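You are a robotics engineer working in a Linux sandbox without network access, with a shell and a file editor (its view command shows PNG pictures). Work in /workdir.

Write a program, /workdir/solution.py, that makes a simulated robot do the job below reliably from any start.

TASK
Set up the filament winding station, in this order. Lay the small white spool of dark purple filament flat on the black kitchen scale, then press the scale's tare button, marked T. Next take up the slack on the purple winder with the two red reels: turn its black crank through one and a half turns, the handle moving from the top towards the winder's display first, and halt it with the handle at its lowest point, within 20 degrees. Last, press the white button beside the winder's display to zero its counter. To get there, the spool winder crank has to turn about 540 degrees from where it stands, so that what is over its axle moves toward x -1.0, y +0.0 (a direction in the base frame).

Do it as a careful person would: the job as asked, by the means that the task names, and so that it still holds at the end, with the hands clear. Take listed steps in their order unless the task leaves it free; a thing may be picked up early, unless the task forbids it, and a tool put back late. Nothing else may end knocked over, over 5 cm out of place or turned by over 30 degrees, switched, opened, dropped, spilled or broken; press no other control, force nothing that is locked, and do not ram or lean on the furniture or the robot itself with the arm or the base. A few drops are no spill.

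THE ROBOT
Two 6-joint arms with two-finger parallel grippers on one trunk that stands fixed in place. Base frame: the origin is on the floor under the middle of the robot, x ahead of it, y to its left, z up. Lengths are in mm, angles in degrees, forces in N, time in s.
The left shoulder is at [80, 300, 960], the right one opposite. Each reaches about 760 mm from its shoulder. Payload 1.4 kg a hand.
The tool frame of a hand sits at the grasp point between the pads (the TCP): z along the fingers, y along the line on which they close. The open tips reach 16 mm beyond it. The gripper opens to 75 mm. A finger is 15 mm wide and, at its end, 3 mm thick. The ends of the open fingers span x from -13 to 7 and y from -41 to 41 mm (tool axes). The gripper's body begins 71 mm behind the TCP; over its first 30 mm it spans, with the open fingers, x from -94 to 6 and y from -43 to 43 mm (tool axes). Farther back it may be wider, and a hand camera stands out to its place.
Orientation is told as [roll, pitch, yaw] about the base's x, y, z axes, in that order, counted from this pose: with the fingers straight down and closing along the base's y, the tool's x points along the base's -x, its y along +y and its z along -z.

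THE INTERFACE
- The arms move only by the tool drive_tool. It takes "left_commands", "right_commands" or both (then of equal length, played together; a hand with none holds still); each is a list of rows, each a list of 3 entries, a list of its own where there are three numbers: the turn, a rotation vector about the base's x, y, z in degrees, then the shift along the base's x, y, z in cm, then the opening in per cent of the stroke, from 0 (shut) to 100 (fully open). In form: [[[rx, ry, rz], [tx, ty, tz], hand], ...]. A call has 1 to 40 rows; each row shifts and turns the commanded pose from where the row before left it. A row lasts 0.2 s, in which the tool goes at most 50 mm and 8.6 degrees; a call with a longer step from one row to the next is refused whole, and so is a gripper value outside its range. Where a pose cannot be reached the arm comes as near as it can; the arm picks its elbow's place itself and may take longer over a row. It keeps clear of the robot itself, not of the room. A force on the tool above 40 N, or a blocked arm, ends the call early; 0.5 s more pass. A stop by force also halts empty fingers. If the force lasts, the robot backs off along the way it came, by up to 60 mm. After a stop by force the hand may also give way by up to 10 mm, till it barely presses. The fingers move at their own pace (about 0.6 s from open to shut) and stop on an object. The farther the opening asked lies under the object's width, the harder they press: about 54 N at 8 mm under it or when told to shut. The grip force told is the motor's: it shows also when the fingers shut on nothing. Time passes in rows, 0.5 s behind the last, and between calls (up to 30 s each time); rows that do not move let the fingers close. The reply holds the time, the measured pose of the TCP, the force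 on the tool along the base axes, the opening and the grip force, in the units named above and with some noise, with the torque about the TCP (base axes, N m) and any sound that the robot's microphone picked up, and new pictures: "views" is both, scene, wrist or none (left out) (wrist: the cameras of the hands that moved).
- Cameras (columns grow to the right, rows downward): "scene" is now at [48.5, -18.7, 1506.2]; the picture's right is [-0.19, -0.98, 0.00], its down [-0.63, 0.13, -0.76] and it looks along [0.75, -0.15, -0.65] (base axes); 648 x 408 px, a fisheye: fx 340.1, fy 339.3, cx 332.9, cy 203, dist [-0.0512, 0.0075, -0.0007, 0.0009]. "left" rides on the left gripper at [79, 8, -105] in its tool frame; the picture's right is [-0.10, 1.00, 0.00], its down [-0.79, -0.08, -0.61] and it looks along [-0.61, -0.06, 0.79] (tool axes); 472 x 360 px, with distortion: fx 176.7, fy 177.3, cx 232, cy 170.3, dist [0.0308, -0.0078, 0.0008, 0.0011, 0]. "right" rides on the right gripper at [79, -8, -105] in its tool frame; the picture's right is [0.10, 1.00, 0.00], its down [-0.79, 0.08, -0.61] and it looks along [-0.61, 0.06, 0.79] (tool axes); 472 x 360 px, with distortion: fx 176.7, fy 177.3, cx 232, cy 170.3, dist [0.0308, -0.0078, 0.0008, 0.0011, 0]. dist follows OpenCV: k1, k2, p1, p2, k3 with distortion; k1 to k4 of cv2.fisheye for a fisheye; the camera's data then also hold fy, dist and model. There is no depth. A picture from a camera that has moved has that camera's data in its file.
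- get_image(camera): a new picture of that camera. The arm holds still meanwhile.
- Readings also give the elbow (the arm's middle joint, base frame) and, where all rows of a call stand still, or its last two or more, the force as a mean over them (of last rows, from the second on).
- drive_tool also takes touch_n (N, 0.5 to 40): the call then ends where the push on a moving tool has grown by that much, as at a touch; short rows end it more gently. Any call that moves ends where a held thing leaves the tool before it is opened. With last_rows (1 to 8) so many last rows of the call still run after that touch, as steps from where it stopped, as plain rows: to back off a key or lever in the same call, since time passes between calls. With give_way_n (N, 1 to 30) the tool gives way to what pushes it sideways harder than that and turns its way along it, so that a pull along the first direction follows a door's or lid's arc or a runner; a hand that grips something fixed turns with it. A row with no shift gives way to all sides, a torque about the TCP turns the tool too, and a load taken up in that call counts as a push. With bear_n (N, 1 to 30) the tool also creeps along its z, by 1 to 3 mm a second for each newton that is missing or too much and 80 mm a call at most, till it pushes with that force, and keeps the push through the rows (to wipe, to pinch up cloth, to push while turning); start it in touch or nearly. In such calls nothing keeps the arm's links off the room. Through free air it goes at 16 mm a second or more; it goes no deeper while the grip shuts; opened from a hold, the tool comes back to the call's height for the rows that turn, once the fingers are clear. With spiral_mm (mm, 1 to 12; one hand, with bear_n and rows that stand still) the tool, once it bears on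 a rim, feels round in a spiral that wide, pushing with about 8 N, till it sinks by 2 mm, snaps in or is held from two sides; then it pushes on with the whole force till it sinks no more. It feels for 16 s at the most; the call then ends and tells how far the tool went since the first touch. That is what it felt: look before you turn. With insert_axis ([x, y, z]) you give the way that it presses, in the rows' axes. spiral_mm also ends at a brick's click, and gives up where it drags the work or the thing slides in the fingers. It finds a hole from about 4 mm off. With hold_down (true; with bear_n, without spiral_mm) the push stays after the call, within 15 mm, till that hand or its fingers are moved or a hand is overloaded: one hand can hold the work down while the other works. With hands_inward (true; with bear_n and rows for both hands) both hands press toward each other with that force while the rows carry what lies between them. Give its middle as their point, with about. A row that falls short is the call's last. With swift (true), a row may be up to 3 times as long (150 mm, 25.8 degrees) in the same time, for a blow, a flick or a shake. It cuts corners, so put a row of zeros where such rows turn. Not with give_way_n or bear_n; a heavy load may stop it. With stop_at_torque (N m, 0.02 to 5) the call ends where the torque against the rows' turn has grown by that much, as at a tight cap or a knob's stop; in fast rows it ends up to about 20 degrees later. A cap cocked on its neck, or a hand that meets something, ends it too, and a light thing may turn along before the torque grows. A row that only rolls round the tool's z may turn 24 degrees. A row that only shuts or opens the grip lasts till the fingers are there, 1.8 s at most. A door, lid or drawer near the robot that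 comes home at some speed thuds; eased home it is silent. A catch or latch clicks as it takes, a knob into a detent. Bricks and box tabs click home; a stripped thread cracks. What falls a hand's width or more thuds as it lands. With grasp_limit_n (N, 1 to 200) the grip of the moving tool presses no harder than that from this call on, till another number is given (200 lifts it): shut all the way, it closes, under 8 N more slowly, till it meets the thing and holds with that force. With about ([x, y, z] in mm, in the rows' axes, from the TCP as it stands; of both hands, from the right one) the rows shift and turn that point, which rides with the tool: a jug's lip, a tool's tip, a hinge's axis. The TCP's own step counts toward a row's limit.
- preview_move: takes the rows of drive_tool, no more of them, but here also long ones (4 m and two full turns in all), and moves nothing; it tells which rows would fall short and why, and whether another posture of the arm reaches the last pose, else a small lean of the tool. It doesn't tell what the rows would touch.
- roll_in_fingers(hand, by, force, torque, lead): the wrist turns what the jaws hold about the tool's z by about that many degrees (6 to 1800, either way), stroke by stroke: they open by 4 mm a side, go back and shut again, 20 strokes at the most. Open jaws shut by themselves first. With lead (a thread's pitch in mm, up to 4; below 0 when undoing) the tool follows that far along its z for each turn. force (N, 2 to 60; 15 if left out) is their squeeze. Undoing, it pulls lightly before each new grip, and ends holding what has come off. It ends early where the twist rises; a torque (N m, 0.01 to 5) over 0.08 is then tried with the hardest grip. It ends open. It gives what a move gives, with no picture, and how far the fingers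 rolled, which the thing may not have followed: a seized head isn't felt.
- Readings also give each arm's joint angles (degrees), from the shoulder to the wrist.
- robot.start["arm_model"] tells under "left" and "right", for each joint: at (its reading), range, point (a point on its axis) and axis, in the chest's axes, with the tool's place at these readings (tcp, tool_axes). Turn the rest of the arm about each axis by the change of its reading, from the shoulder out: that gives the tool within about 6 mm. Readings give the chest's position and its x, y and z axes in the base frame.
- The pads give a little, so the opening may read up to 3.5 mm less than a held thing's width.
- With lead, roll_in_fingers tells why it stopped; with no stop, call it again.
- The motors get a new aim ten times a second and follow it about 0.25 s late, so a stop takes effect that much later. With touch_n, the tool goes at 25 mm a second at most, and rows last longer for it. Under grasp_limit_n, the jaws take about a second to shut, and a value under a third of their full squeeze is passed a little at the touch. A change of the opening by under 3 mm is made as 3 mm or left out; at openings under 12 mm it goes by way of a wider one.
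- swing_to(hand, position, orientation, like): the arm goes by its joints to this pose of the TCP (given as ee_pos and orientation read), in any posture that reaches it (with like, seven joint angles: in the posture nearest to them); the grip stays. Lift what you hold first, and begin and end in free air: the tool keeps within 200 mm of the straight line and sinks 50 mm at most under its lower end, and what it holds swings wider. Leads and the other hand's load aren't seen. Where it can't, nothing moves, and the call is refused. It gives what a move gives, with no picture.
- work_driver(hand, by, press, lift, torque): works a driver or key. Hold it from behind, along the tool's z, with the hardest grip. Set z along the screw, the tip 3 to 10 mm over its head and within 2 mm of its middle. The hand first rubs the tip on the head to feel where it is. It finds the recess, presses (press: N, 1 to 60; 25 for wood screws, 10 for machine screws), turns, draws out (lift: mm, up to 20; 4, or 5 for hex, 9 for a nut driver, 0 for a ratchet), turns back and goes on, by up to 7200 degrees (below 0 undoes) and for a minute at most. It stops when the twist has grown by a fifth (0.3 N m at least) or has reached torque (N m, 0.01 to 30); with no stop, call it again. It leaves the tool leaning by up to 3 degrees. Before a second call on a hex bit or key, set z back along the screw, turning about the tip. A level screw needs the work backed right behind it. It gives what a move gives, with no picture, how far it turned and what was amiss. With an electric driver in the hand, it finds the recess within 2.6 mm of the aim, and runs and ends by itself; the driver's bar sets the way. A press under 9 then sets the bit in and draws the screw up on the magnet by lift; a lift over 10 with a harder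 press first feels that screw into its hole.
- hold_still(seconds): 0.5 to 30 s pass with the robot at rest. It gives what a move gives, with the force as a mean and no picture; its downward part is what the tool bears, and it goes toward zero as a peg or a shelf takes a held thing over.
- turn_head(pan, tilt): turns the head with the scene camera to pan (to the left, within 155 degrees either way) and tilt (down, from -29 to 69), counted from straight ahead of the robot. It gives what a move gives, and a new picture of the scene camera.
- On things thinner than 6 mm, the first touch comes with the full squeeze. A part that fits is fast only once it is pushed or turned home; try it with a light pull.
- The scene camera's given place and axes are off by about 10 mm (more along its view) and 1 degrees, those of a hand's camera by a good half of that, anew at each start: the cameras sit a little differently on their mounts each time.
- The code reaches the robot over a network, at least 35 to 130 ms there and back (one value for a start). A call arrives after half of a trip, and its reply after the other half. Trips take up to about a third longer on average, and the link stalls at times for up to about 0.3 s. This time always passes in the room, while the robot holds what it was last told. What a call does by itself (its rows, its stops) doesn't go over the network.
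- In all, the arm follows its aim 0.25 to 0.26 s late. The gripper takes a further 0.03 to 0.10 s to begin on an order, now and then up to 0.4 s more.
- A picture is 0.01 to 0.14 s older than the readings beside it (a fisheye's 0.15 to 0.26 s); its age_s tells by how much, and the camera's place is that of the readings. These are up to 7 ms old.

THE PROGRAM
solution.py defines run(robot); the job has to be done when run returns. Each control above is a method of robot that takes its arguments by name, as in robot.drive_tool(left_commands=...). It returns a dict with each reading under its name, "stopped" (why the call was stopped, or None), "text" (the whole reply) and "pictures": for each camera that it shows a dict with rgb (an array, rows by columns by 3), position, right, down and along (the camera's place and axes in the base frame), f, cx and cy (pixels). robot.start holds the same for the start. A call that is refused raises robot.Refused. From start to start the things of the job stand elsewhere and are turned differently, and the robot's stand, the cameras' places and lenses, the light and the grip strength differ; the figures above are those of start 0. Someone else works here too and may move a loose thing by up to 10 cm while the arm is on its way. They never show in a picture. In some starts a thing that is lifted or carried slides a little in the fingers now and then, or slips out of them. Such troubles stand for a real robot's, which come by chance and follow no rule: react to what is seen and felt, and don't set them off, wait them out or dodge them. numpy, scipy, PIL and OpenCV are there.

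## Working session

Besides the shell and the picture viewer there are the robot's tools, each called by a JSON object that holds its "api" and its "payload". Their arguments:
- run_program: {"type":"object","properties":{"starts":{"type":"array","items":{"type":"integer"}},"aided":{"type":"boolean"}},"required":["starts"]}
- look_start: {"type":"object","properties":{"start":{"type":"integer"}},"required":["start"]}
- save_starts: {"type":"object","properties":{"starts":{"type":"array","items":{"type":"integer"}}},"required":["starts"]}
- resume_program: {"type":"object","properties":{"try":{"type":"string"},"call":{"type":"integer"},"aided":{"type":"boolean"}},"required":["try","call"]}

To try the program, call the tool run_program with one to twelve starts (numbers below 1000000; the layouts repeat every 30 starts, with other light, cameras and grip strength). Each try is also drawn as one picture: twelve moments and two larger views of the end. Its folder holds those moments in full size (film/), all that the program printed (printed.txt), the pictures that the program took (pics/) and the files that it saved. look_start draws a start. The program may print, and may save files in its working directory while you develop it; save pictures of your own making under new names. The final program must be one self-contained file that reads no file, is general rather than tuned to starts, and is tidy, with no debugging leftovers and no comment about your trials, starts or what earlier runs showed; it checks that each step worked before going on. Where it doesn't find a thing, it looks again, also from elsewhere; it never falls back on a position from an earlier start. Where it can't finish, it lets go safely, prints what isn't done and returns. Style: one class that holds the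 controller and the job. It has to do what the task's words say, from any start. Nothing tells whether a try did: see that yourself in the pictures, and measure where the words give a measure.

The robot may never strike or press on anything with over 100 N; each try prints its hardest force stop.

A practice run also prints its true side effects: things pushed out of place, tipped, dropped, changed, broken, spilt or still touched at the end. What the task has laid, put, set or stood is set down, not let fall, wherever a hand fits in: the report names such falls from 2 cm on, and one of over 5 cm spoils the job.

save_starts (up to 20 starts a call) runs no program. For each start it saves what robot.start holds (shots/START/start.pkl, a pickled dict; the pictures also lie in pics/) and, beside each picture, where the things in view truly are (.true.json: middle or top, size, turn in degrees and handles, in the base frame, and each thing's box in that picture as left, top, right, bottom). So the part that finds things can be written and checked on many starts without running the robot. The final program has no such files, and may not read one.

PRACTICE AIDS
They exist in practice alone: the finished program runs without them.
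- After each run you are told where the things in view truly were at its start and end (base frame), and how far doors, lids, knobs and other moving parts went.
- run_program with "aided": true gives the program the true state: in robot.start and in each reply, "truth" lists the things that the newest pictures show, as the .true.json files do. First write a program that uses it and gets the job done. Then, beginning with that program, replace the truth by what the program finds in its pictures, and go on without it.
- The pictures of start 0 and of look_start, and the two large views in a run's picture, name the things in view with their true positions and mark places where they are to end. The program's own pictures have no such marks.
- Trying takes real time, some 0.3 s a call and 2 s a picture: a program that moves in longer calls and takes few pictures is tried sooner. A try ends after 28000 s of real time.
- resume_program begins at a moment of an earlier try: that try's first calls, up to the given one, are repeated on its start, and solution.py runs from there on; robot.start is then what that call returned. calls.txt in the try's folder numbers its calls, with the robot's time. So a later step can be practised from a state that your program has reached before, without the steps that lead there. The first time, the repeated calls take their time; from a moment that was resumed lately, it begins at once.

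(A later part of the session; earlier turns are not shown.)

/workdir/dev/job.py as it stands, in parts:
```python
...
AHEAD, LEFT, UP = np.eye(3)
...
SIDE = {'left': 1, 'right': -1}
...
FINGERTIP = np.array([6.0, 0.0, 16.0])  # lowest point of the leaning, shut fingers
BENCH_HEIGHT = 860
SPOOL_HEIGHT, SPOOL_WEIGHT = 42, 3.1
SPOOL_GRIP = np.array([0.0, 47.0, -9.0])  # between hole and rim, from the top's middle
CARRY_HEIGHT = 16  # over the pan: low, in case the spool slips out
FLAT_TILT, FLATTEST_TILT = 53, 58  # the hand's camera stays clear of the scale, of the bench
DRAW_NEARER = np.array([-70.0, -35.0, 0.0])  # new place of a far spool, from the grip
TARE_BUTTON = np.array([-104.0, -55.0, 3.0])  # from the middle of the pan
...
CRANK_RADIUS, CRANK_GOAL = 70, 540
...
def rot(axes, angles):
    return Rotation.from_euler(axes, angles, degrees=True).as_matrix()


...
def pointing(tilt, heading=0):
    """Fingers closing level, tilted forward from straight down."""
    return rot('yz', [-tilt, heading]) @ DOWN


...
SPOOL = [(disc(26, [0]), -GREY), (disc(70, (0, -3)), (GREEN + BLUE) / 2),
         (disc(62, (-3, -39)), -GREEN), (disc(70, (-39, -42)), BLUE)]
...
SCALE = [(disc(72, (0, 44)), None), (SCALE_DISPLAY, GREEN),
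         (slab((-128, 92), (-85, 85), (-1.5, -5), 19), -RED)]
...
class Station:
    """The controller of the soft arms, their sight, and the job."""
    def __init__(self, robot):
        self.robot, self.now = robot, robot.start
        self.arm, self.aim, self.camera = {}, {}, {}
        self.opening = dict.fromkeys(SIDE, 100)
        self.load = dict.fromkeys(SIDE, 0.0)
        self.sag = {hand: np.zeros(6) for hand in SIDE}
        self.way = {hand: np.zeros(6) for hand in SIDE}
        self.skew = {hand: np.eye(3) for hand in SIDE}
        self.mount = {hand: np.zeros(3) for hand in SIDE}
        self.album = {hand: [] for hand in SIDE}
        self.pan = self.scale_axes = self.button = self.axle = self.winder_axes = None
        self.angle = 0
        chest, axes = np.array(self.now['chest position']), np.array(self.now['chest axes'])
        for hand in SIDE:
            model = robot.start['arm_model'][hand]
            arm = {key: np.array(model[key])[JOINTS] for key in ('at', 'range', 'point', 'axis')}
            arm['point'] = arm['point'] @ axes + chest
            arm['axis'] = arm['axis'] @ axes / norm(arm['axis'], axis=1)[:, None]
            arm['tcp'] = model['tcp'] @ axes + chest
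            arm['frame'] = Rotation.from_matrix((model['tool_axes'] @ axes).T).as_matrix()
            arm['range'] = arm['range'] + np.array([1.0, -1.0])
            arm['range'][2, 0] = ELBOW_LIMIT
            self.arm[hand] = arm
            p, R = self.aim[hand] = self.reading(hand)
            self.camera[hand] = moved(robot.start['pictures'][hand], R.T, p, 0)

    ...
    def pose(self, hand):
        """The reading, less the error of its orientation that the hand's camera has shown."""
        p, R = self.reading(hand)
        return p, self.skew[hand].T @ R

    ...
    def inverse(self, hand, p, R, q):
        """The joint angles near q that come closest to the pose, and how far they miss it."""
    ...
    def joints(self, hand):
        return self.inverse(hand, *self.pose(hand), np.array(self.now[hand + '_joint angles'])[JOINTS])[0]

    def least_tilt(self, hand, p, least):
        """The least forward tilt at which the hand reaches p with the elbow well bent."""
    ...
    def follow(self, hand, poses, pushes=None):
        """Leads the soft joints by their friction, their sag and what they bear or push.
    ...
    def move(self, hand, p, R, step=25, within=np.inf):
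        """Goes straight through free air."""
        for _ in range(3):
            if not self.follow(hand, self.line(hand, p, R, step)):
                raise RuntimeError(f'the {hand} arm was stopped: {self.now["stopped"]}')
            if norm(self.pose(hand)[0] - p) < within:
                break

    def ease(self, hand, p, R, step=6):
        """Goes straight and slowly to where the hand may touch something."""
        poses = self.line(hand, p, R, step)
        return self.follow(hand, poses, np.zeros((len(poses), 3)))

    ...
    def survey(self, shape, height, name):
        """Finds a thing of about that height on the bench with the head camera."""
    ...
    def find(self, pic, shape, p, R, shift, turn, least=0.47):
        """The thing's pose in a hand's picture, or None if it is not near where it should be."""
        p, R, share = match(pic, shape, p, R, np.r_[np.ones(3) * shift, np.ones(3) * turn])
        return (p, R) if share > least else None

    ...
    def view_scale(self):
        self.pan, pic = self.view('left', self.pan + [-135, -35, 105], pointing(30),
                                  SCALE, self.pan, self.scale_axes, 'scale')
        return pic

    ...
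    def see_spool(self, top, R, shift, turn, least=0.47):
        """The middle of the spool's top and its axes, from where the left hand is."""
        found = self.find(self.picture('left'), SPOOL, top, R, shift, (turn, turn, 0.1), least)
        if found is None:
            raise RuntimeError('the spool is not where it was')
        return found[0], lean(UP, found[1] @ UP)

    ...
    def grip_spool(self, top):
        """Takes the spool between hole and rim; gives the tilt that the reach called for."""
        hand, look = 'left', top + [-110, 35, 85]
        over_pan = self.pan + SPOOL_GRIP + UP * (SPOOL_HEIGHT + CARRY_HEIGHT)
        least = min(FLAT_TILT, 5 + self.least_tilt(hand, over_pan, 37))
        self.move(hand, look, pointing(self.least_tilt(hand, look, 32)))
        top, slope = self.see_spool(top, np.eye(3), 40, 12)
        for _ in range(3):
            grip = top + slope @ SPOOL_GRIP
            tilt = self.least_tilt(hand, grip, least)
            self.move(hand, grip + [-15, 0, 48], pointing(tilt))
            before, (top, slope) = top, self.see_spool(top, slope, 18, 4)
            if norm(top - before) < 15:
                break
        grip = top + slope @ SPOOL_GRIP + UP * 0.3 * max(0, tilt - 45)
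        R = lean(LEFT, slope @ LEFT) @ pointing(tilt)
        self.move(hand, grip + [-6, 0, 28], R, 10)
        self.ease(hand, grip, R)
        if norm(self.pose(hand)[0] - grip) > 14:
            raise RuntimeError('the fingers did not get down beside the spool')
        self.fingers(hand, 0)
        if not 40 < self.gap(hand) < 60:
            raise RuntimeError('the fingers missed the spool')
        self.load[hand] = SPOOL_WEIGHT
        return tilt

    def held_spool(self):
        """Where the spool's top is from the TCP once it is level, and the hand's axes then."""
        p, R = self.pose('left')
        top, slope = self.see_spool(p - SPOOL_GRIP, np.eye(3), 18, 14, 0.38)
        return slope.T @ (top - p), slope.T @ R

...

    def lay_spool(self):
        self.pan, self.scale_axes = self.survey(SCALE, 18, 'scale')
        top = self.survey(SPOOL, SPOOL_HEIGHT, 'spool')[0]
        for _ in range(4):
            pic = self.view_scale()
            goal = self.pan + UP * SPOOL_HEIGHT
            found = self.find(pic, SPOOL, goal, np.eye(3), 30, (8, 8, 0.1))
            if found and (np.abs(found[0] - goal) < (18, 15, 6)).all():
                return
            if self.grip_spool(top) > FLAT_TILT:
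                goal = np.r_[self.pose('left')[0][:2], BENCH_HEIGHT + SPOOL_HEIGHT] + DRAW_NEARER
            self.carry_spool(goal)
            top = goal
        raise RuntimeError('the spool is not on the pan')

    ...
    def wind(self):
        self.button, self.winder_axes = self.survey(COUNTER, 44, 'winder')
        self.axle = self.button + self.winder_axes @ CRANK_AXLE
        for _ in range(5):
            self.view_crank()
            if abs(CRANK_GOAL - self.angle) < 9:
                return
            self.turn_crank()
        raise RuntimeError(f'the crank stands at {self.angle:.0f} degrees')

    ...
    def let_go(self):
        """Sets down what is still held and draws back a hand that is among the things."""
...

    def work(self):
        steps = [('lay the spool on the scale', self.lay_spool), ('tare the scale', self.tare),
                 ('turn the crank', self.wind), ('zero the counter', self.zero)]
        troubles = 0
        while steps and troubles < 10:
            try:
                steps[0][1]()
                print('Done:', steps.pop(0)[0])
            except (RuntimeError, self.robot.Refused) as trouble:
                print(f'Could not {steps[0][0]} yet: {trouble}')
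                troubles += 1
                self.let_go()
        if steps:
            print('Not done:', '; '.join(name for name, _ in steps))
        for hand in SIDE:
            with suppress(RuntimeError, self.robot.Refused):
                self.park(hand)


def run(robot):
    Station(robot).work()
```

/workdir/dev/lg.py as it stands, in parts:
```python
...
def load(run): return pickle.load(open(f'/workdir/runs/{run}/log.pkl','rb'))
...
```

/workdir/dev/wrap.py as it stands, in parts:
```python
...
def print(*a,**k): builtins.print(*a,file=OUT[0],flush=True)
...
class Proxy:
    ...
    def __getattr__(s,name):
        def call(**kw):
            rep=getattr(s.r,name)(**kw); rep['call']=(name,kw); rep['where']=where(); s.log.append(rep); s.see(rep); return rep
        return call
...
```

```bash
cd /workdir; for s in 111 116; do echo == $s; grep -E "FIT (crank|handle|COUNTER)" runs/014_start$s/debug.txt | cut -c1-200; grep -E "turn_crank" runs/014_start$s/debug.txt | tail -22 | cut -c1-200; done; cat dev/fv.py
```

```text
== 111
 41   FIT COUNTER wind/survey q=0.81 [ 498.5 -168.6  901. ] d [-151.5 -168.6   -3. ] r [-0.  -0.   1.4]
 43   FIT crank wind/view_crank q=0.84 [ 650.6 -204.2 1012.6] d [  3.6 -14.3  25.6] r [-0.1 -5.1 -1.3] true angle None
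 43   FIT handle wind/view_crank q=0.98 [ 643.3 -200.9  999.6] d [ 0.  0. -0.] r [-0.  1.  0.] true angle None
 46   FIT crank wind/turn_crank q=0.68 [ 635.  -198.1 1002.9] d [-8.3  2.8  3.3] r [-0.6  1.6  0.5] true angle None
110   FIT crank wind/view_crank q=0.72 [ 645.6 -201.9 1006. ] d [ 7.4 -4.6  1.6] r [ 0.6 -1.7 -0.6] true angle None
110   FIT handle wind/view_crank q=0.80 [ 641.9 -200.9 1000. ] d [-0.   0.1  0.1] r [  0.3 -12.3   0. ] true angle None
113   FIT crank wind/turn_crank q=0.44 [ 652.1 -193.5  995. ] d [10.2  7.4 -5. ] r [0.7 0.3 0.7] true angle None
123   FIT crank wind/view_crank q=0.75 [ 642.3 -204.5  999.9] d [ 0.4 -3.5 -0. ] r [ 0.  -0.  -0.3] true angle None
123   FIT handle wind/view_crank q=0.71 [ 641.5 -203.6  999.9] d [-0.   0.1  0.1] r [-0.1  3.   0. ] true angle None
125   FIT COUNTER zero/view_counter q=0.88 [ 495.4 -162.7  914.4] d [-3.   5.9 13.4] r [2.1 1.9 0. ]
128   FIT COUNTER zero/press q=0.82 [ 498.5 -169.9  916.1] d [ 0.8 -4.7  0.4] r [-0.  -0.2 -0.2]
135   FIT COUNTER zero/view_counter q=0.89 [ 498.  -165.4  916.7] d [ 0.3 -0.2  1. ] r [0.1 0.2 0.3]
 99 wind/turn_crank [ 587.5 -245.5  952.8] err [-1.9  1.3 -2.9] [0.2 0.8 0. ] F [-6.6, 0.1, -1.2] gap 52.8 elbow 94.4
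100 wind/turn_crank [ 592.9 -245.9  958. ] gap 23.8 52.8
101 wind/turn_crank [ 624.1 -245.6  938.1] err [-5.9  0.2  2.8] [-0.3 -1.4  2. ] F [-17.9, -1.4, 4.3] gap 23.8 elbow 110.9
102 wind/turn_crank [ 623.8 -245.6  939.3] err [-0.3  0.   1.2] [-0.  -0.4  0.3] F [-3.3, -0.1, 1.9] gap 52.8 elbow 110.8
103 wind/turn_crank [ 621.7 -247.   929.9] err [-0.8 -1.  -3.7] [-0.2  0.2 -0.1] F [-5.9, 0.6, -0.9] gap 52.8 elbow 100.3
104 wind/turn_crank [ 625.8 -246.9  940. ] gap 23.5 53.0
105 wind/turn_crank [ 645.3 -246.8  938.8] err [-3.  -1.5  6.6] [ 0.  -1.2  0.9] F [-13.4, -1.2, 1.7] gap 23.5 elbow 104.4
106 wind/turn_crank [ 645.3 -245.4  939.8] err [0.  1.4 1. ] [ 0.2 -0.1  0.5] F [-2.6, -0.4, 0.2] gap 52.5 elbow 104.1
107 wind/turn_crank/withdraw [ 645.4 -245.3  939.8] gap 74.5 0.1
108 wind/turn_crank/withdraw/ease [ 565.1 -280.8  965.2] err [-0.7  2.3 -3.1] [0.3 0.8 0.2] F [4.4, -0.1, -1.9] gap 74.5 elbow 123.9
111 wind/turn_crank/move [ 565.4 -290.5  955.4] err [-1.3  1.8 -0.9] [0.1 0.2 0.1] F [-0.2, -1.1, 2.9] gap 74.5 elbow 124.8
112 wind/turn_crank/move [ 616.  -271.8  944.2] err [ 0.8 -1.3  1.8] [-0.3 -0.4  0.1] F [-5.6, 0.4, 1.9] gap 74.5 elbow 112.7
113   FIT tips wind/turn_crank q=0.53 [-0.5  3.7  3.5] d [-0.5  3.7  3.5] r [ 0.  0. -0.]
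113   FIT crank wind/turn_crank q=0.44 [ 652.1 -193.5  995. ] d [10.2  7.4 -5. ] r [0.7 0.3 0.7] true angle None
114 wind/turn_crank/move [ 664.9 -250.2  933.8] err [ 1.2 -1.5  5.4] [-0.3 -0.9 -0. ] F [-8.2, 0.3, 3.3] gap 74.5 elbow 99.1
115 wind/turn_crank/move [ 664.7 -250.2  933.5] err [ 1.  -1.5  5.1] [-0.2 -1.1 -0.1] F [1.0, -1.5, 3.1] gap 74.3 elbow 99.3
116 wind/turn_crank/move [ 665.  -250.2  933.4] err [ 1.3 -1.5  5. ] [-0.2 -1.1 -0.4] F [0.8, -0.6, 2.6] gap 74.3 elbow 99.3
117 wind/turn_crank [ 664.8 -249.3  933.6] gap 20.6 52.7
118 wind/turn_crank [ 655.  -249.6  930.6] err [ 3.5 -0.6  4.7] [ 0.4 -1.2 -0.4] F [1.8, 0.2, -0.7] gap 20.6 elbow 99.1
119 wind/turn_crank [ 653.3 -248.4  927.2] err [-1.7  1.2 -3.4] [0.2 1.3 0. ] F [-3.0, -0.8, -1.2] gap 52.6 elbow 99.0
120 wind/turn_crank/withdraw [ 655.1 -248.   930.4] gap 74.6 0.1
121 wind/turn_crank/withdraw/ease [ 577.5 -280.1  965.7] err [-2.5  3.2 -9.6] [0.4 1.8 0.2] F [4.9, -1.1, -2.2] gap 74.6 elbow 116.8
== 116
 41   FIT COUNTER wind/survey q=0.77 [ 476.3 -176.9  902.8] d [-173.7 -176.9   -1.2] r [-0.   0.  -0.7]
 43   FIT crank wind/view_crank q=0.85 [ 648.7 -194.3  973.2] d [ 24.7   9.4 -15.6] r [0.4 3.  0.8] true angle None
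 43   FIT handle wind/view_crank q=0.97 [ 654.7 -197.2  981.4] d [-0.  -0.  -0.1] r [ 0.   0.6 -0. ] true angle None
 46   FIT crank wind/turn_crank q=0.71 [ 656.1 -198.9  973.9] d [ 1.4 -1.7 -7.5] r [-0.9  0.6 -0.3] true angle None
110   FIT crank wind/view_crank q=0.71 [ 653.4 -196.6  986.5] d [-3.3  0.6 11. ] r [ 0.4 -0.5  0.4] true angle None
110   FIT handle wind/view_crank q=0.69 [ 653.9 -198.1  984. ] d [-0. -0.  0.] r [ 0.2 14.7  0. ] true angle None
113   FIT crank wind/turn_crank q=0.57 [ 653.1 -198.1  976.4] d [-0.8 -0.  -7.6] r [-0.  -0.6 -0.2] true angle None
121   FIT crank wind/view_crank q=0.82 [ 653.  -197.5  982. ] d [-0.3  0.5  6.1] r [0.3 0.5 0. ] true angle None
121   FIT handle wind/view_crank q=0.67 [ 653.6 -197.9  982.6] d [-0.   0.   0.1] r [0.  1.1 0. ] true angle None
123   FIT COUNTER zero/view_counter q=0.93 [ 503.3 -185.2  897.4] d [27.  -8.3 -5.3] r [-3.1  0.4 -0.4]
126   FIT COUNTER zero/press q=0.88 [ 503.2 -179.7  897.2] d [-0.8  0.3  0.5] r [ 0.3 -0.  -0.3]
134   FIT COUNTER zero/view_counter q=0.93 [ 503.8 -178.7  897. ] d [-0.2  1.4  0.3] r [-0.  -0.4  0.5]
 97 wind/turn_crank [ 612.  -249.1  939.4] err [ 8.9 -4.3 -2. ] [ 0.  1. -3.] F [13.1, 2.6, 2.5] gap 21.8 elbow 115.0
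 98 wind/turn_crank [ 611.2 -250.1  936.8] err [-0.8 -1.  -2.6] [ 0.3  0.4 -0.5] F [0.6, 0.0, 1.9] gap 52.7 elbow 115.5
 99 wind/turn_crank [ 602.2 -245.1  931.1] err [-1.1 -0.3  0.3] [-0.  -0.1  0. ] F [-5.5, -0.3, -0.3] gap 52.7 elbow 84.7
100 wind/turn_crank [ 605.5 -245.6  933.4] gap 21.1 56.8
101 wind/turn_crank [ 646.9 -248.9  909.1] err [ 4.9 -3.7  1.4] [ 0.2  0.9 -1.8] F [3.8, 1.0, 3.0] gap 21.1 elbow 104.8
102 wind/turn_crank [ 646.3 -247.6  907. ] err [-0.6  1.3 -2.1] [0.3 0.2 0. ] F [3.5, -0.9, 1.1] gap 52.0 elbow 105.1
103 wind/turn_crank [ 646.2 -245.4  901.9] err [ 1.4 -0.1 -1.3] [ 0.1  0.1 -0. ] F [-2.3, 0.2, 0.5] gap 52.0 elbow 91.1
104 wind/turn_crank [ 646.4 -244.4  901.9] gap 20.5 56.9
105 wind/turn_crank [ 667.5 -248.3  900. ] err [ 2.5 -2.8 -2.9] [ 0.1  1.4 -1.9] F [6.1, 2.3, 1.9] gap 20.5 elbow 95.9
106 wind/turn_crank [ 666.3 -247.5  899.5] err [-1.2  0.8 -0.5] [ 0.1 -0.2  0.2] F [0.0, 0.6, 1.4] gap 52.6 elbow 96.3
107 wind/turn_crank/withdraw [ 666.6 -247.7  900. ] gap 74.5 0.1
108 wind/turn_crank/withdraw/ease [ 583.9 -277.4  933.5] err [-1.6  0.7 -0.9] [0.1 0.  0.2] F [4.1, 0.5, 0.2] gap 74.5 elbow 118.5
111 wind/turn_crank/move [ 556.2 -286.2  962.8] err [-0.8  0.2  0.7] [ 0.  -0.  -0.2] F [-0.6, -1.3, 3.2] gap 74.5 elbow 112.9
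112 wind/turn_crank/move [ 601.9 -265.9  937.8] err [0.5 0.4 1.2] [ 0.1 -0.1  0. ] F [-5.6, -0.2, 0.1] gap 74.5 elbow 103.8
113   FIT tips wind/turn_crank q=0.58 [5.7 2.7 3.6] d [5.7 2.7 3.6] r [ 0.  0. -0.]
113   FIT crank wind/turn_crank q=0.57 [ 653.1 -198.1  976.4] d [-0.8 -0.  -7.6] r [-0.  -0.6 -0.2] true angle None
114 wind/turn_crank/move [ 644.3 -246.2  904.4] err [-0.9 -0.   1.4] [-0.  -0.2 -0.1] F [-6.7, -0.4, 1.2] gap 74.5 elbow 94.5
115 wind/turn_crank [ 646.3 -246.4  906.5] gap 23.0 57.1
116 wind/turn_crank [ 663.  -247.4  904.2] err [ 1.4 -1.   1.1] [ 0.   0.3 -0.5] F [2.4, -0.6, 2.1] gap 23.0 elbow 96.8
117 wind/turn_crank [ 661.1 -246.1  901.8] err [-1.9  1.3 -2.4] [0.2 0.3 0.3] F [-1.4, -0.5, 1.8] gap 52.0 elbow 97.2
118 wind/turn_crank/withdraw [ 660.9 -246.1  901.7] gap 75.1 0.0
119 wind/turn_crank/withdraw/ease [ 579.9 -278.8  934.1] err [-1.1  0.1 -2.9] [-0.1 -0.   0.1] F [6.0, -0.8, -2.5] gap 75.1 elbow 118.7
import sys,pickle; sys.path.insert(0,'/workdir/dev')
from job import *; from lg import tile
def fits(run): return pickle.load(open(f'/workdir/runs/{run}/fits.pkl','rb'))
def draw(pic,shape,p,R,label='',size=(480,360),pad=14):
    pieces,col=outline(pic,shape,p,R,200); uv,n=edges(pic,pieces,p,R,np.zeros((1,6))); uv=uv[0]
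    off,w=edge_offsets(smooth(pic,.6),uv,n[0],col,2); w=np.nan_to_num(w); H,W=pic['rgb'].shape[:2]
    lo=np.clip(uv.min(0)-pad,0,[W-20,H-20]); hi=np.clip(uv.max(0)+pad,20,[W,H]); sc=min(size/(hi-lo)); c=(lo+hi)/2
    s=sc if pic['model']=='fisheye' else -sc; M=np.array([[s,0,size[0]/2-s*c[0]],[0,s,size[1]/2-s*c[1]]],float)
    im=pic['rgb'].copy()
    if 'hidden' in pic: im[pic['hidden'],2]=np.minimum(255,im[pic['hidden'],2].astype(int)+70)
    im=cv2.warpAffine(im,M,size,flags=cv2.INTER_CUBIC)
    for q,o,ww in zip(uv@M[:,:2].T+M[:,2],off,w): cv2.circle(im,tuple((q*16).astype(int).tolist()),18,(0,255,0) if abs(o)<1 and ww>.4 else (255,0,0),-1,cv2.LINE_AA,4)
    cv2.putText(im,label,(3,14),0,.5,(255,255,0),1); return im
def show(f,tag=''): return draw(f['pic'],f['shape'],*f['out'][:2],f"{tag}{f['call']} {f['where'].split('/')[-1]} {f['out'][2]:.2f}")
if __name__=='__main__':
    F=fits(sys.argv[1]); F=[f for f in F if len(sys.argv)<3 or any(a in f['where']+' '+f['name'] or a==str(f['call']) for a in sys.argv[2:])]
    tile([show(f) for f in F],4,'a.png')
```

View /workdir/runs/014_start111/film.png

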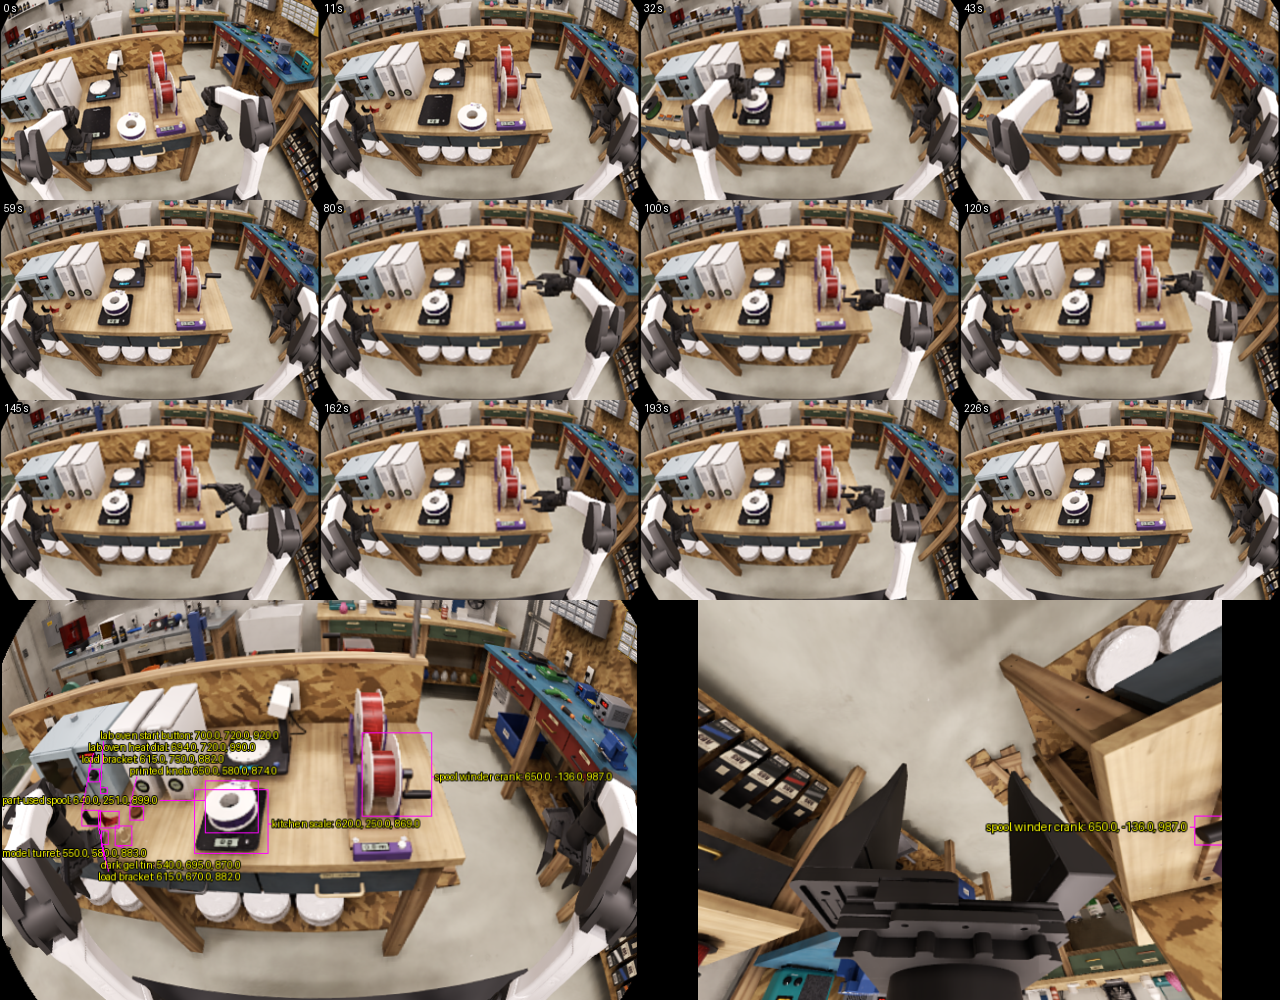

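```bash
cd /workdir; cat > dev/reach.py <<'E'
import sys,pickle; sys.path.insert(0,'/workdir/dev')
import job; from job import *
class Rb: start=pickle.load(open('/workdir/shots/0/start.pkl','rb'))
S=Station(Rb)
def far(f,hand='left'):
    q=np.array([0.0,40,60,40,90,0]); last=None
    for x in range(600,900,4):
        p,R=f(x); q,m=S.inverse(hand,p,R,q)
        if m>1.5: return last
        last=x
for lim in (32,20,10):
  S.arm['left']['range'][2,0]=lim
  for y in (-60,0,60,120):
    out=[]
    for t in (58,66):
      for h in (0,-20):
        out.append(far(lambda x:(np.array([x,y,902+3.9])+rot('z',h)@SPOOL_GRIP,pointing(t,h))))
    h=np.degrees(np.arctan2(y-300,660))
    hook=[far(lambda x:(np.array([x,y,902-10])+rot('z',h)@[-8,0,0]-pointing(t,h)@FINGERTIP,pointing(t,h))) for t in (45,58,66)]
    print(lim,y,out,'hook',hook)
print(Rb.start['arm_model']['left']['range'])
E
python3 dev/reach.py; python3 - <<'E'
import json,glob
for s in range(30):
    t=json.load(open(glob.glob(f'/workdir/shots/{s}/pics/*scene.true.json')[0] if glob.glob(f'/workdir/shots/{s}/pics/*scene.true.json') else glob.glob(f'/workdir/shots/{s}/**/*scene*.true.json',recursive=True)[0]))
    t=t if isinstance(t,list) else t.get('things') or t
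    d={a['name']:a for a in t}
    print(s,d['part-used spool']['centre'],d['kitchen scale']['centre'],end=' | ' if s%2==0 else '\n')
E
```

```text
32 -60 [664, 668, 692, 696] hook [616, 680, 712]
32 0 [700, 696, 728, 724] hook [648, 712, 740]
32 60 [724, 716, 752, 744] hook [676, 736, 764]
32 120 [744, 728, 772, 756] hook [696, 752, 784]
20 -60 [672, 676, 700, 704] hook [624, 688, 720]
20 0 [708, 700, 732, 728] hook [656, 716, 748]
20 60 [732, 720, 760, 748] hook [684, 740, 772]
20 120 [752, 736, 776, 760] hook [704, 760, 788]
10 -60 [672, 676, 700, 704] hook [624, 688, 720]
10 0 [708, 704, 736, 732] hook [656, 720, 748]
10 60 [732, 724, 760, 748] hook [684, 744, 772]
10 120 [752, 736, 776, 760] hook [704, 760, 788]
[[-148.0, 173.0], [-88.0, 118.0], [0.0, 0.0], [2.0, 175.0], [-88.0, 88.0], [2.0, 178.0], [-118.0, 118.0]]
0 [652.0, 107.0, 881.0] [620.0, 300.0, 869.0] | 1 [677.0, -9.0, 881.0] [620.0, 200.0, 869.0]
2 [548.0, 28.0, 881.0] [620.0, 250.0, 869.0] | 3 [562.0, 67.0, 881.0] [620.0, 300.0, 869.0]
4 [624.0, 91.0, 881.0] [670.0, 300.0, 869.0] | 5 [584.0, 64.0, 881.0] [620.0, 250.0, 869.0]
6 [658.0, 16.0, 881.0] [620.0, 250.0, 869.0] | 7 [533.0, 72.0, 881.0] [620.0, 250.0, 869.0]
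8 [656.0, 50.0, 881.0] [620.0, 250.0, 869.0] | 9 [617.0, 33.0, 881.0] [620.0, 250.0, 869.0]
10 [549.0, 100.0, 881.0] [620.0, 300.0, 869.0] | 11 [647.0, 53.0, 881.0] [620.0, 250.0, 869.0]
12 [670.0, 49.0, 881.0] [620.0, 250.0, 869.0] | 13 [620.0, 19.0, 881.0] [620.0, 250.0, 869.0]
14 [590.0, 43.0, 881.0] [620.0, 250.0, 869.0] | 15 [632.0, 73.0, 881.0] [620.0, 250.0, 869.0]
16 [555.0, 32.0, 881.0] [620.0, 250.0, 869.0] | 17 [659.0, 17.0, 881.0] [620.0, 250.0, 869.0]
18 [673.0, 20.0, 881.0] [620.0, 250.0, 869.0] | 19 [555.0, 20.0, 881.0] [620.0, 250.0, 869.0]
20 [679.0, 35.0, 881.0] [620.0, 250.0, 869.0] | 21 [555.0, 53.0, 881.0] [620.0, 250.0, 869.0]
22 [658.0, 35.0, 881.0] [620.0, 250.0, 869.0] | 23 [581.0, 106.0, 881.0] [670.0, 300.0, 869.0]
24 [653.0, -6.0, 881.0] [620.0, 200.0, 869.0] | 25 [622.0, 81.0, 881.0] [670.0, 300.0, 869.0]
26 [609.0, 17.0, 881.0] [620.0, 250.0, 869.0] | 27 [659.0, -29.0, 881.0] [620.0, 200.0, 869.0]
28 [658.0, 53.0, 881.0] [620.0, 250.0, 869.0] | 29 [555.0, 53.0, 881.0] [620.0, 250.0, 869.0]
```

```bash
cd /workdir; cp dev/job.py dev/job_v2.py; python3 - <<'E'
s=open('dev/job.py').read()
def rep(a,b):
    global s
    assert s.count(a)==1,a
    s=s.replace(a,b)
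rep('''    def held_spool(self):''','''    def slide_spool(self, top, goal):
        """Slides the spool over the bench with the shut fingertips on the near edge of its top."""
        hand, R = 'left', pointing(SLIDE_TILT)
        p, way = top - 56 * AHEAD - R @ FINGERTIP, goal - top
        self.opening[hand] = 0
        self.move(hand, p + [-20, 0, 25], R)
        self.ease(hand, p, R)
        shares = np.r_[0, 0, np.linspace(0, 1, 14)]
        self.follow(hand, [(p + s * way, R) for s in shares], [4 * way / norm(way) - 8 * UP] * len(shares))
        self.ease(hand, self.pose(hand)[0] + 50 * UP, R, 10)

    def held_spool(self):''')
rep('''DRAW_NEARER =''','''SLIDE_TILT = 64
DRAW_NEARER =''')
open('dev/job.py','w').write(s)
E
cat > dev/exp.py <<'E'
import sys,os; sys.path.insert(0,'/workdir/dev')
import wrap, job, numpy as np
from job import *
def run(robot):
    def setup(S,P):
        def work():
            print(os.getcwd())
            S.pan,S.scale_axes=S.survey(SCALE,18,'scale'); top=S.survey(SPOOL,42,'spool')[0]; S.view_scale()
            for d in ([50,0,0],[50,0,0],[-80,0,0],[-70,20,0],None):
                look=top+[-110,35,85]; S.opening['left']=100
                S.move('left',look,pointing(S.least_tilt('left',look,32)))
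                top,_=S.see_spool(top,np.eye(3),50,12); print(top,d)
                if d: S.slide_spool(top,top+d); top=top+d
        S.work=work
    wrap.run(robot,setup)
E
cat > solution.py <<'E'
import sys; sys.path.insert(0,'/workdir/dev')
from exp import run
E
```

```text
(no output)
```

{"api": "run_program", "payload": {"starts": [18,1], "aided": true}}

```text
start 18: the program ran to its end; ended at 63 s after 34 calls; force stops 0; side effects: none; picture: runs/015_start18/film.png
truly, at the start (base frame, mm): part-used spool middle [673.0, 20.0, 881.0], turned -117.0 degrees; kitchen scale pan top [638.0, 250.0, 878.0], turned -90.0 degrees; spool winder crank middle [650.0, -136.0, 993.0], turned to 0.0 degrees (shut 0.0, open 360.0); spool winder zero button middle [502.0, -175.0, 900.0], slid to -0.0 (shut 0.0, open 3.0); kitchen scale middle [620.0, 250.0, 869.0], turned -90.0 degrees; model turret middle [550.0, 580.0, 883.0], turned 0.0 degrees; drying bench third drawer middle [680.0, 396.0, 733.0], slid to 0.0 (shut 0.0, open 330.0); printed knob middle [650.0, 580.0, 874.0], turned 0.0 degrees; drying bench fourth drawer middle [680.0, -31.0, 733.0], slid to 0.0 (shut 0.0, open 330.0); load bracket middle [615.0, 670.0, 882.0], turned -70.0 degrees; turntable scanner start button middle [812.0, 145.0, 895.0], slid to -0.0 (shut 0.0, open 3.0)
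truly, at the end (base frame, mm): part-used spool middle [673.0, 21.0, 881.0], turned -117.0 degrees; kitchen scale pan top [638.0, 250.0, 878.0], turned -90.0 degrees; kitchen scale tare button middle [534.0, 195.0, 879.0], slid to -0.0 (shut 0.0, open 2.0); spool winder crank middle [650.0, -136.0, 993.0], turned to 0.0 degrees (shut 0.0, open 360.0); spool winder zero button middle [502.0, -175.0, 900.0], slid to -0.0 (shut 0.0, open 3.0); kitchen scale middle [620.0, 250.0, 869.0], turned -90.0 degrees; drying bench fourth drawer middle [680.0, -31.0, 733.0], slid to 0.0 (shut 0.0, open 330.0); turntable scanner start button middle [812.0, 145.0, 895.0], slid to -0.0 (shut 0.0, open 3.0); turntable scanner middle [885.0, 213.0, 977.0], turned -90.0 degrees; turntable scanner table middle [895.0, 245.0, 897.0], turned to -0.0 degrees (shut 0.0, open 360.0); spool winder feed reel middle [890.0, -130.0, 990.0], turned to 0.0 degrees (shut 0.0, open 360.0)
truly, parts that move: spool winder crank turns from 0 (shut) to 360 (open) degrees: 0 at the start, 0 to 0 on the way, 0 at the end; spool winder zero button slides from 0 (shut) to 3 (open) mm: -0 at the start, -0 to -0 on the way, -0 at the end; drying bench third drawer slides from 0 (shut) to 330 (open) mm: 0 at the start, 0 to 0 on the way, 0 at the end; drying bench fourth drawer slides from 0 (shut) to 330 (open) mm: 0 at the start, 0 to 0 on the way, 0 at the end; turntable scanner start button slides from 0 (shut) to 3 (open) mm: -0 at the start, -0 to -0 on the way, -0 at the end; lab oven heat dial turns from 0 (shut) to 180 (open) degrees: 0 at the start, 0 to 0 on the way, 0 at the end; lab oven start button slides from 0 (shut) to 3 (open) mm: -0 at the start, -0 to -0 on the way, -0 at the end; right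 spare dry box lid turns from 0 (shut) to 115 (open) degrees: -0 at the start, -0 to -0 on the way, -0 at the end
/workdir/runs/015_start18
[672.4  19.  906.8] [50, 0, 0]
[674.2  22.8 907.5] [50, 0, 0]
[673.2  23.4 907.7] [-80, 0, 0]
[673.8  21.  906.5] [-70, 20, 0]
[674.2  20.8 906.3] None

start 1: the program ran to its end; ended at 60 s after 34 calls; force stops 1, the hardest at 40 N; side effects: none; picture: runs/015_start1/film.png
truly, at the start (base frame, mm): part-used spool middle [677.0, -9.0, 881.0], turned -140.0 degrees; kitchen scale pan top [638.0, 200.0, 878.0], turned -90.0 degrees; spool winder crank middle [650.0, -186.0, 993.0], turned to 0.0 degrees (shut 0.0, open 360.0); spool winder zero button middle [502.0, -225.0, 900.0], slid to -0.0 (shut 0.0, open 3.0); kitchen scale middle [620.0, 200.0, 869.0], turned -90.0 degrees; model turret middle [550.0, 530.0, 883.0], turned 0.0 degrees; drying bench third drawer middle [680.0, 346.0, 733.0], slid to 0.0 (shut 0.0, open 330.0); printed knob middle [650.0, 530.0, 874.0], turned 0.0 degrees; drying bench fourth drawer middle [680.0, -81.0, 733.0], slid to 0.0 (shut 0.0, open 330.0); load bracket middle [615.0, 620.0, 882.0], turned -70.0 degrees; right spare dry box middle [820.0, 380.0, 986.0], turned -90.0 degrees
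truly, at the end (base frame, mm): part-used spool middle [678.0, -9.0, 881.0], turned -140.0 degrees; kitchen scale pan top [638.0, 200.0, 878.0], turned -90.0 degrees; kitchen scale tare button middle [534.0, 145.0, 879.0], slid to -0.0 (shut 0.0, open 2.0); spool winder crank middle [650.0, -186.0, 993.0], turned to 0.0 degrees (shut 0.0, open 360.0); kitchen scale middle [620.0, 200.0, 869.0], turned -90.0 degrees; turntable scanner start button middle [812.0, 95.0, 895.0], slid to -0.0 (shut 0.0, open 3.0); drying bench fourth drawer middle [680.0, -81.0, 733.0], slid to 0.0 (shut 0.0, open 330.0); turntable scanner middle [885.0, 163.0, 977.0], turned -90.0 degrees; drying bench third drawer middle [680.0, 346.0, 733.0], slid to 0.0 (shut 0.0, open 330.0); turntable scanner table middle [895.0, 195.0, 897.0], turned to -0.0 degrees (shut 0.0, open 360.0)
truly, parts that move: spool winder crank turns from 0 (shut) to 360 (open) degrees: 0 at the start, 0 to 0 on the way, 0 at the end; spool winder zero button slides from 0 (shut) to 3 (open) mm: -0 at the start, -0 to -0 on the way, -0 at the end; drying bench third drawer slides from 0 (shut) to 330 (open) mm: 0 at the start, 0 to 0 on the way, 0 at the end; drying bench fourth drawer slides from 0 (shut) to 330 (open) mm: 0 at the start, 0 to 0 on the way, 0 at the end; lab oven heat dial turns from 0 (shut) to 180 (open) degrees: 0 at the start, 0 to 0 on the way, 0 at the end; lab oven start button slides from 0 (shut) to 3 (open) mm: -0 at the start, -0 to -0 on the way, -0 at the end; turntable scanner start button slides from 0 (shut) to 3 (open) mm: -0 at the start, -0 to -0 on the way, -0 at the end; right spare dry box lid turns from 0 (shut) to 115 (open) degrees: -0 at the start, -0 to -0 on the way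, -0 at the end
/workdir/runs/015_start1
[677.9  -4.5 903. ] [50, 0, 0]
[680.   -2.8 903.7] [50, 0, 0]
[680.5  -1.9 902. ] [-80, 0, 0]
[677.6   1.7 904.2] [-70, 20, 0]
[678.2   0.9 904.4] None
```

```bash
cd /workdir; grep -E "slide|>>|TRUTH" runs/015_start1/debug.txt | cut -c1-260; echo; grep -E "slide|>>|TRUTH" runs/015_start18/debug.txt | cut -c1-220 | tail -9
```

```text
 11 slide_spool/move [590.8  -3.7 943.7] err [0.6 0.8 3.3] [-0.3 -0.5  0.2] F [3.9, -3.0, 2.3] gap 0.0 elbow 74.5
 12 slide_spool/ease [610.   -4.4 915. ] err [-0.2  0.1 -0.4] [ 0.  -0.2 -0.2] F [-11.8, 7.8, -1.3] gap 0.0 elbow 71.2
 13 slide_spool [661.4   2.8 902.6] err [  1.2   7.3 -12.8] [1.  1.1 0.7] F [-9.5, 4.2, 5.7] gap 0.0 elbow 47.8
 14 slide_spool/ease [661.6   4.2 948.5] err [ 0.2  1.4 -4.1] [ 0.3  0.2 -0.1] F [2.4, -2.1, -1.8] gap 0.0 elbow 42.9
 17 slide_spool/move [591.7  -4.  940.3] err [-0.5 -1.2 -0.8] [-0.1  0.1 -0.2] F [8.2, -7.0, -0.8] gap 0.0 elbow 74.1
 18 slide_spool/ease [614.3  -3.6 922.4] err [ 2.1 -0.8  6.3] [-0.2 -0.7  0.1] F [-2.4, 1.0, 1.7] gap 0.0 elbow 69.5
 19 slide_spool [662.    4.4 903. ] err [ -0.2   7.2 -13.1] [1.3 1.6 0.8] F [-9.6, 4.1, 5.1] gap 0.0 elbow 46.3
 20 slide_spool/ease [662.6   3.5 953.5] err [ 0.6 -0.9  0.5] [ 0.3  0.1 -0. ] F [-7.3, 5.3, -2.8] gap 0.0 elbow 40.6
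 23 slide_spool/move [593.8  -4.2 940.1] err [ 1.1 -2.3  0.7] [-0.3 -0.2 -0.1] F [0.9, 0.3, 0.0] gap 0.0 elbow 73.8
 24 slide_spool/ease [614.8  -2.7 921. ] err [ 2.1 -0.8  6.6] [-0.1 -0.7  0. ] F [-5.5, 4.2, 0.3] gap 0.0 elbow 69.9
 25 slide_spool [509.3   8.7 870.5] err [-23.4  10.6 -43.9] [ 5.3  7.5 -0.7] F [8.1, -5.9, 1.0] gap 0.0 elbow 95.3
 26 slide_spool/ease [511.3   8.4 922.2] err [ 2.  -0.3  1.7] [-0.1 -0.   0.2] F [2.3, -2.5, -1.3] gap 0.0 elbow 100.3
 29 slide_spool/move [590.2   1.3 941.2] err [ 0.4 -0.4 -0.5] [ 0.2 -0.1  0.1] F [2.1, -0.9, 2.6] gap 0.0 elbow 75.7
 30 slide_spool/ease [610.6   0.6 920.4] err [ 0.8 -1.1  3.7] [-0.1 -0.1 -0.1] F [-6.0, 2.3, -0.1] gap 0.0 elbow 71.6
   >> stopped in row 8 (left hand): the force on the tool passed its limit at 40 N (the readings are from after the stop); the commanded pose is now the measured one
 31 slide_spool [578.5  19.7 873.4] err [ 38.7  -2.  -43.3] [5.8 7.6 0.8] F [0.5, -0.9, 0.5] gap 0.0 elbow 77.1
 32 slide_spool/ease [575.2  20.1 919.7] err [-3.3  0.4 -3.7] [ 0.1  1.  -0.3] F [6.4, -4.9, -0.2] gap 0.0 elbow 86.1

 20 slide_spool/ease [655.5  27.  955.5] err [ 1.6  0.8 -2.7] [ 0.3  0.6 -0.1] F [-0.1, -1.1, -2.5] gap 0.0 elbow 58.4
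 23 slide_spool/move [584.3  23.9 940.8] err [-1.1  0.5 -4.3] [0.1 0.5 0. ] F [6.9, -4.6, -0.1] gap 0.0 elbow 85.5
 24 slide_spool/ease [607.4  21.3 925.6] err [ 2.  -2.1  5.5] [-0.2 -0.4  0. ] F [-7.7, 4.7, 0.1] gap 0.0 elbow 80.9
 25 slide_spool [504.3  31.9 875.6] err [-21.1   8.5 -44.5] [ 5.   7.8 -1.5] F [6.2, -3.1, 1.6] gap 0.0 elbow 104.0
 26 slide_spool/ease [504.5  29.6 925.5] err [ 0.2 -2.3 -0.1] [-0.   0.2 -0. ] F [4.8, -2.6, -0.8] gap 0.0 elbow 108.3
 29 slide_spool/move [585.9  20.1 945. ] err [-0.1 -0.9  1.1] [ 0.3  0.  -0.3] F [-0.6, 1.7, 0.7] gap 0.0 elbow 84.4
 30 slide_spool/ease [607.6  21.1 921.8] err [1.6 0.1 2.9] [-0.1 -0.4  0.1] F [-5.1, 1.9, 0.7] gap 0.0 elbow 81.2
 31 slide_spool [514.4  53.9 874.9] err [-21.6  12.9 -44. ] [ 4.9  7.4 -0.4] F [6.7, -1.6, 1.3] gap 0.0 elbow 106.0
 32 slide_spool/ease [512.8  53.1 923.2] err [-1.6 -0.8 -1.7] [-0.2  0.   0.2] F [3.4, -2.7, -1.1] gap 0.0 elbow 111.3
```

```bash
cd /workdir; cp dev/job_v2.py dev/job.py; python3 - <<'E'
s=open('dev/job.py').read()
def rep(a,b):
    global s
    assert s.count(a)==1,a
    s=s.replace(a,b)
rep("CARRY_HEIGHT = 16  # over the pan: low, in case the spool slips out","CARRY_HEIGHT = 16  # of the spool's bottom over the pan")
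rep('''            tilt = self.least_tilt(hand, grip, least)
            self.move(''','''            tilt = self.least_tilt(hand, grip, least)
            if self.inverse(hand, grip, pointing(tilt), self.joints(hand))[1] > 15:
                raise RuntimeError('the spool is out of reach')
            self.move(''')
rep('''    def lay_spool(self):
        self.pan, self.scale_axes = self.survey(SCALE, 18, 'scale')
        top = self.survey(SPOOL, SPOOL_HEIGHT, 'spool')[0]
        for _ in range(4):
            pic = self.view_scale()
            goal = self.pan + UP * SPOOL_HEIGHT
            found = self.find(pic, SPOOL, goal, np.eye(3), 30, (8, 8, 0.1))
            if found and (np.abs(found[0] - goal) < (18, 15, 6)).all():
                return
            if self.grip_spool(top) > FLAT_TILT:
                goal = np.r_[self.pose('left')[0][:2], BENCH_HEIGHT + SPOOL_HEIGHT] + DRAW_NEARER
''','''    def spool_on_pan(self, pic):
        goal = self.pan + UP * SPOOL_HEIGHT
        found = self.find(pic, SPOOL, goal, np.eye(3), 30, (8, 8, 0.1))
        return found is not None and (np.abs(found[0] - goal) < (18, 15, 6)).all()

    def lay_spool(self):
        self.pan, self.scale_axes = self.survey(SCALE, 18, 'scale')
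        top = self.survey(SPOOL, SPOOL_HEIGHT, 'spool')[0]
        for _ in range(4):
            if self.spool_on_pan(self.view_scale()):
                return
            goal = self.pan + UP * SPOOL_HEIGHT
            if self.grip_spool(top) > FLAT_TILT:
                goal = np.r_[self.pose('left')[0][:2], BENCH_HEIGHT + SPOOL_HEIGHT] + DRAW_NEARER
''')
rep('''            pic = self.view_scale()
            if clicks > 1 or''','''            pic = self.view_scale()
            if not self.spool_on_pan(pic):
                raise RuntimeError('the spool is no longer on the pan')
            if clicks > 1 or''')
rep("abs(CRANK_GOAL - self.angle) < 9","abs(CRANK_GOAL - self.angle) < 11")
rep(s[s.index("    def work(self):"):s.index("        for hand in SIDE:\n            with suppress")],'''    def work(self):
        """Takes the steps in turn; trouble with a button leads back to the step before it."""
        steps = [('lay the spool on the scale', self.lay_spool), ('tare the scale', self.tare),
                 ('turn the crank', self.wind), ('zero the counter', self.zero)]
        done = troubles = 0
        while done < len(steps) and troubles < 10:
            name, step = steps[done]
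            try:
                step()
                print('Done:', name)
                done += 1
            except (RuntimeError, self.robot.Refused) as trouble:
                print(f'Could not {name} yet: {trouble}')
                troubles += 1
                done -= done % 2
                with suppress(self.robot.Refused):
                    self.let_go()
        if done < len(steps):
            print('Not done:', '; '.join(name for name, _ in steps[done:]))
''')
open('dev/job.py','w').write(s)
E
cat > dev/exp.py <<'E'
"""fault injection: weak grip part way through the carry"""
import sys,os,re; sys.path.insert(0,'/workdir/dev')
import wrap, job, numpy as np
from job import *
def run(robot):
    start=int(re.search(r'start(\d+)',os.getcwd())[1])
    frac={0:.15,1:.3,2:.45,3:.6,4:.75,5:.9}[(start//30)%6]
    def setup(S,P):
        st={'n':0}; real=P.__getattr__('drive_tool')
        def drive_tool(**kw):
            rows=kw.get('left_commands')
            if st['n']==0 and rows and S.load['left'] and sum(r[1][1] for r in rows)>10:
                st['n']=1; k=max(1,int(len(rows)*frac))
                real(left_commands=rows[:k])
                rep=real(left_commands=[[[0,0,0],[0,0,0],0]]*2+rows[k:],grasp_limit_n=1)
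                print('SLIP',frac,rep['stopped'],rep['left_finger_gap'],rep['left_grasp_force']); return rep
            if st['n']==1 and rows: st['n']=2; kw['grasp_limit_n']=200
            return real(**kw)
        P.drive_tool=drive_tool
        S.wind=S.zero=lambda:None
    wrap.run(robot,setup)
E
```

```text
(no output)
```

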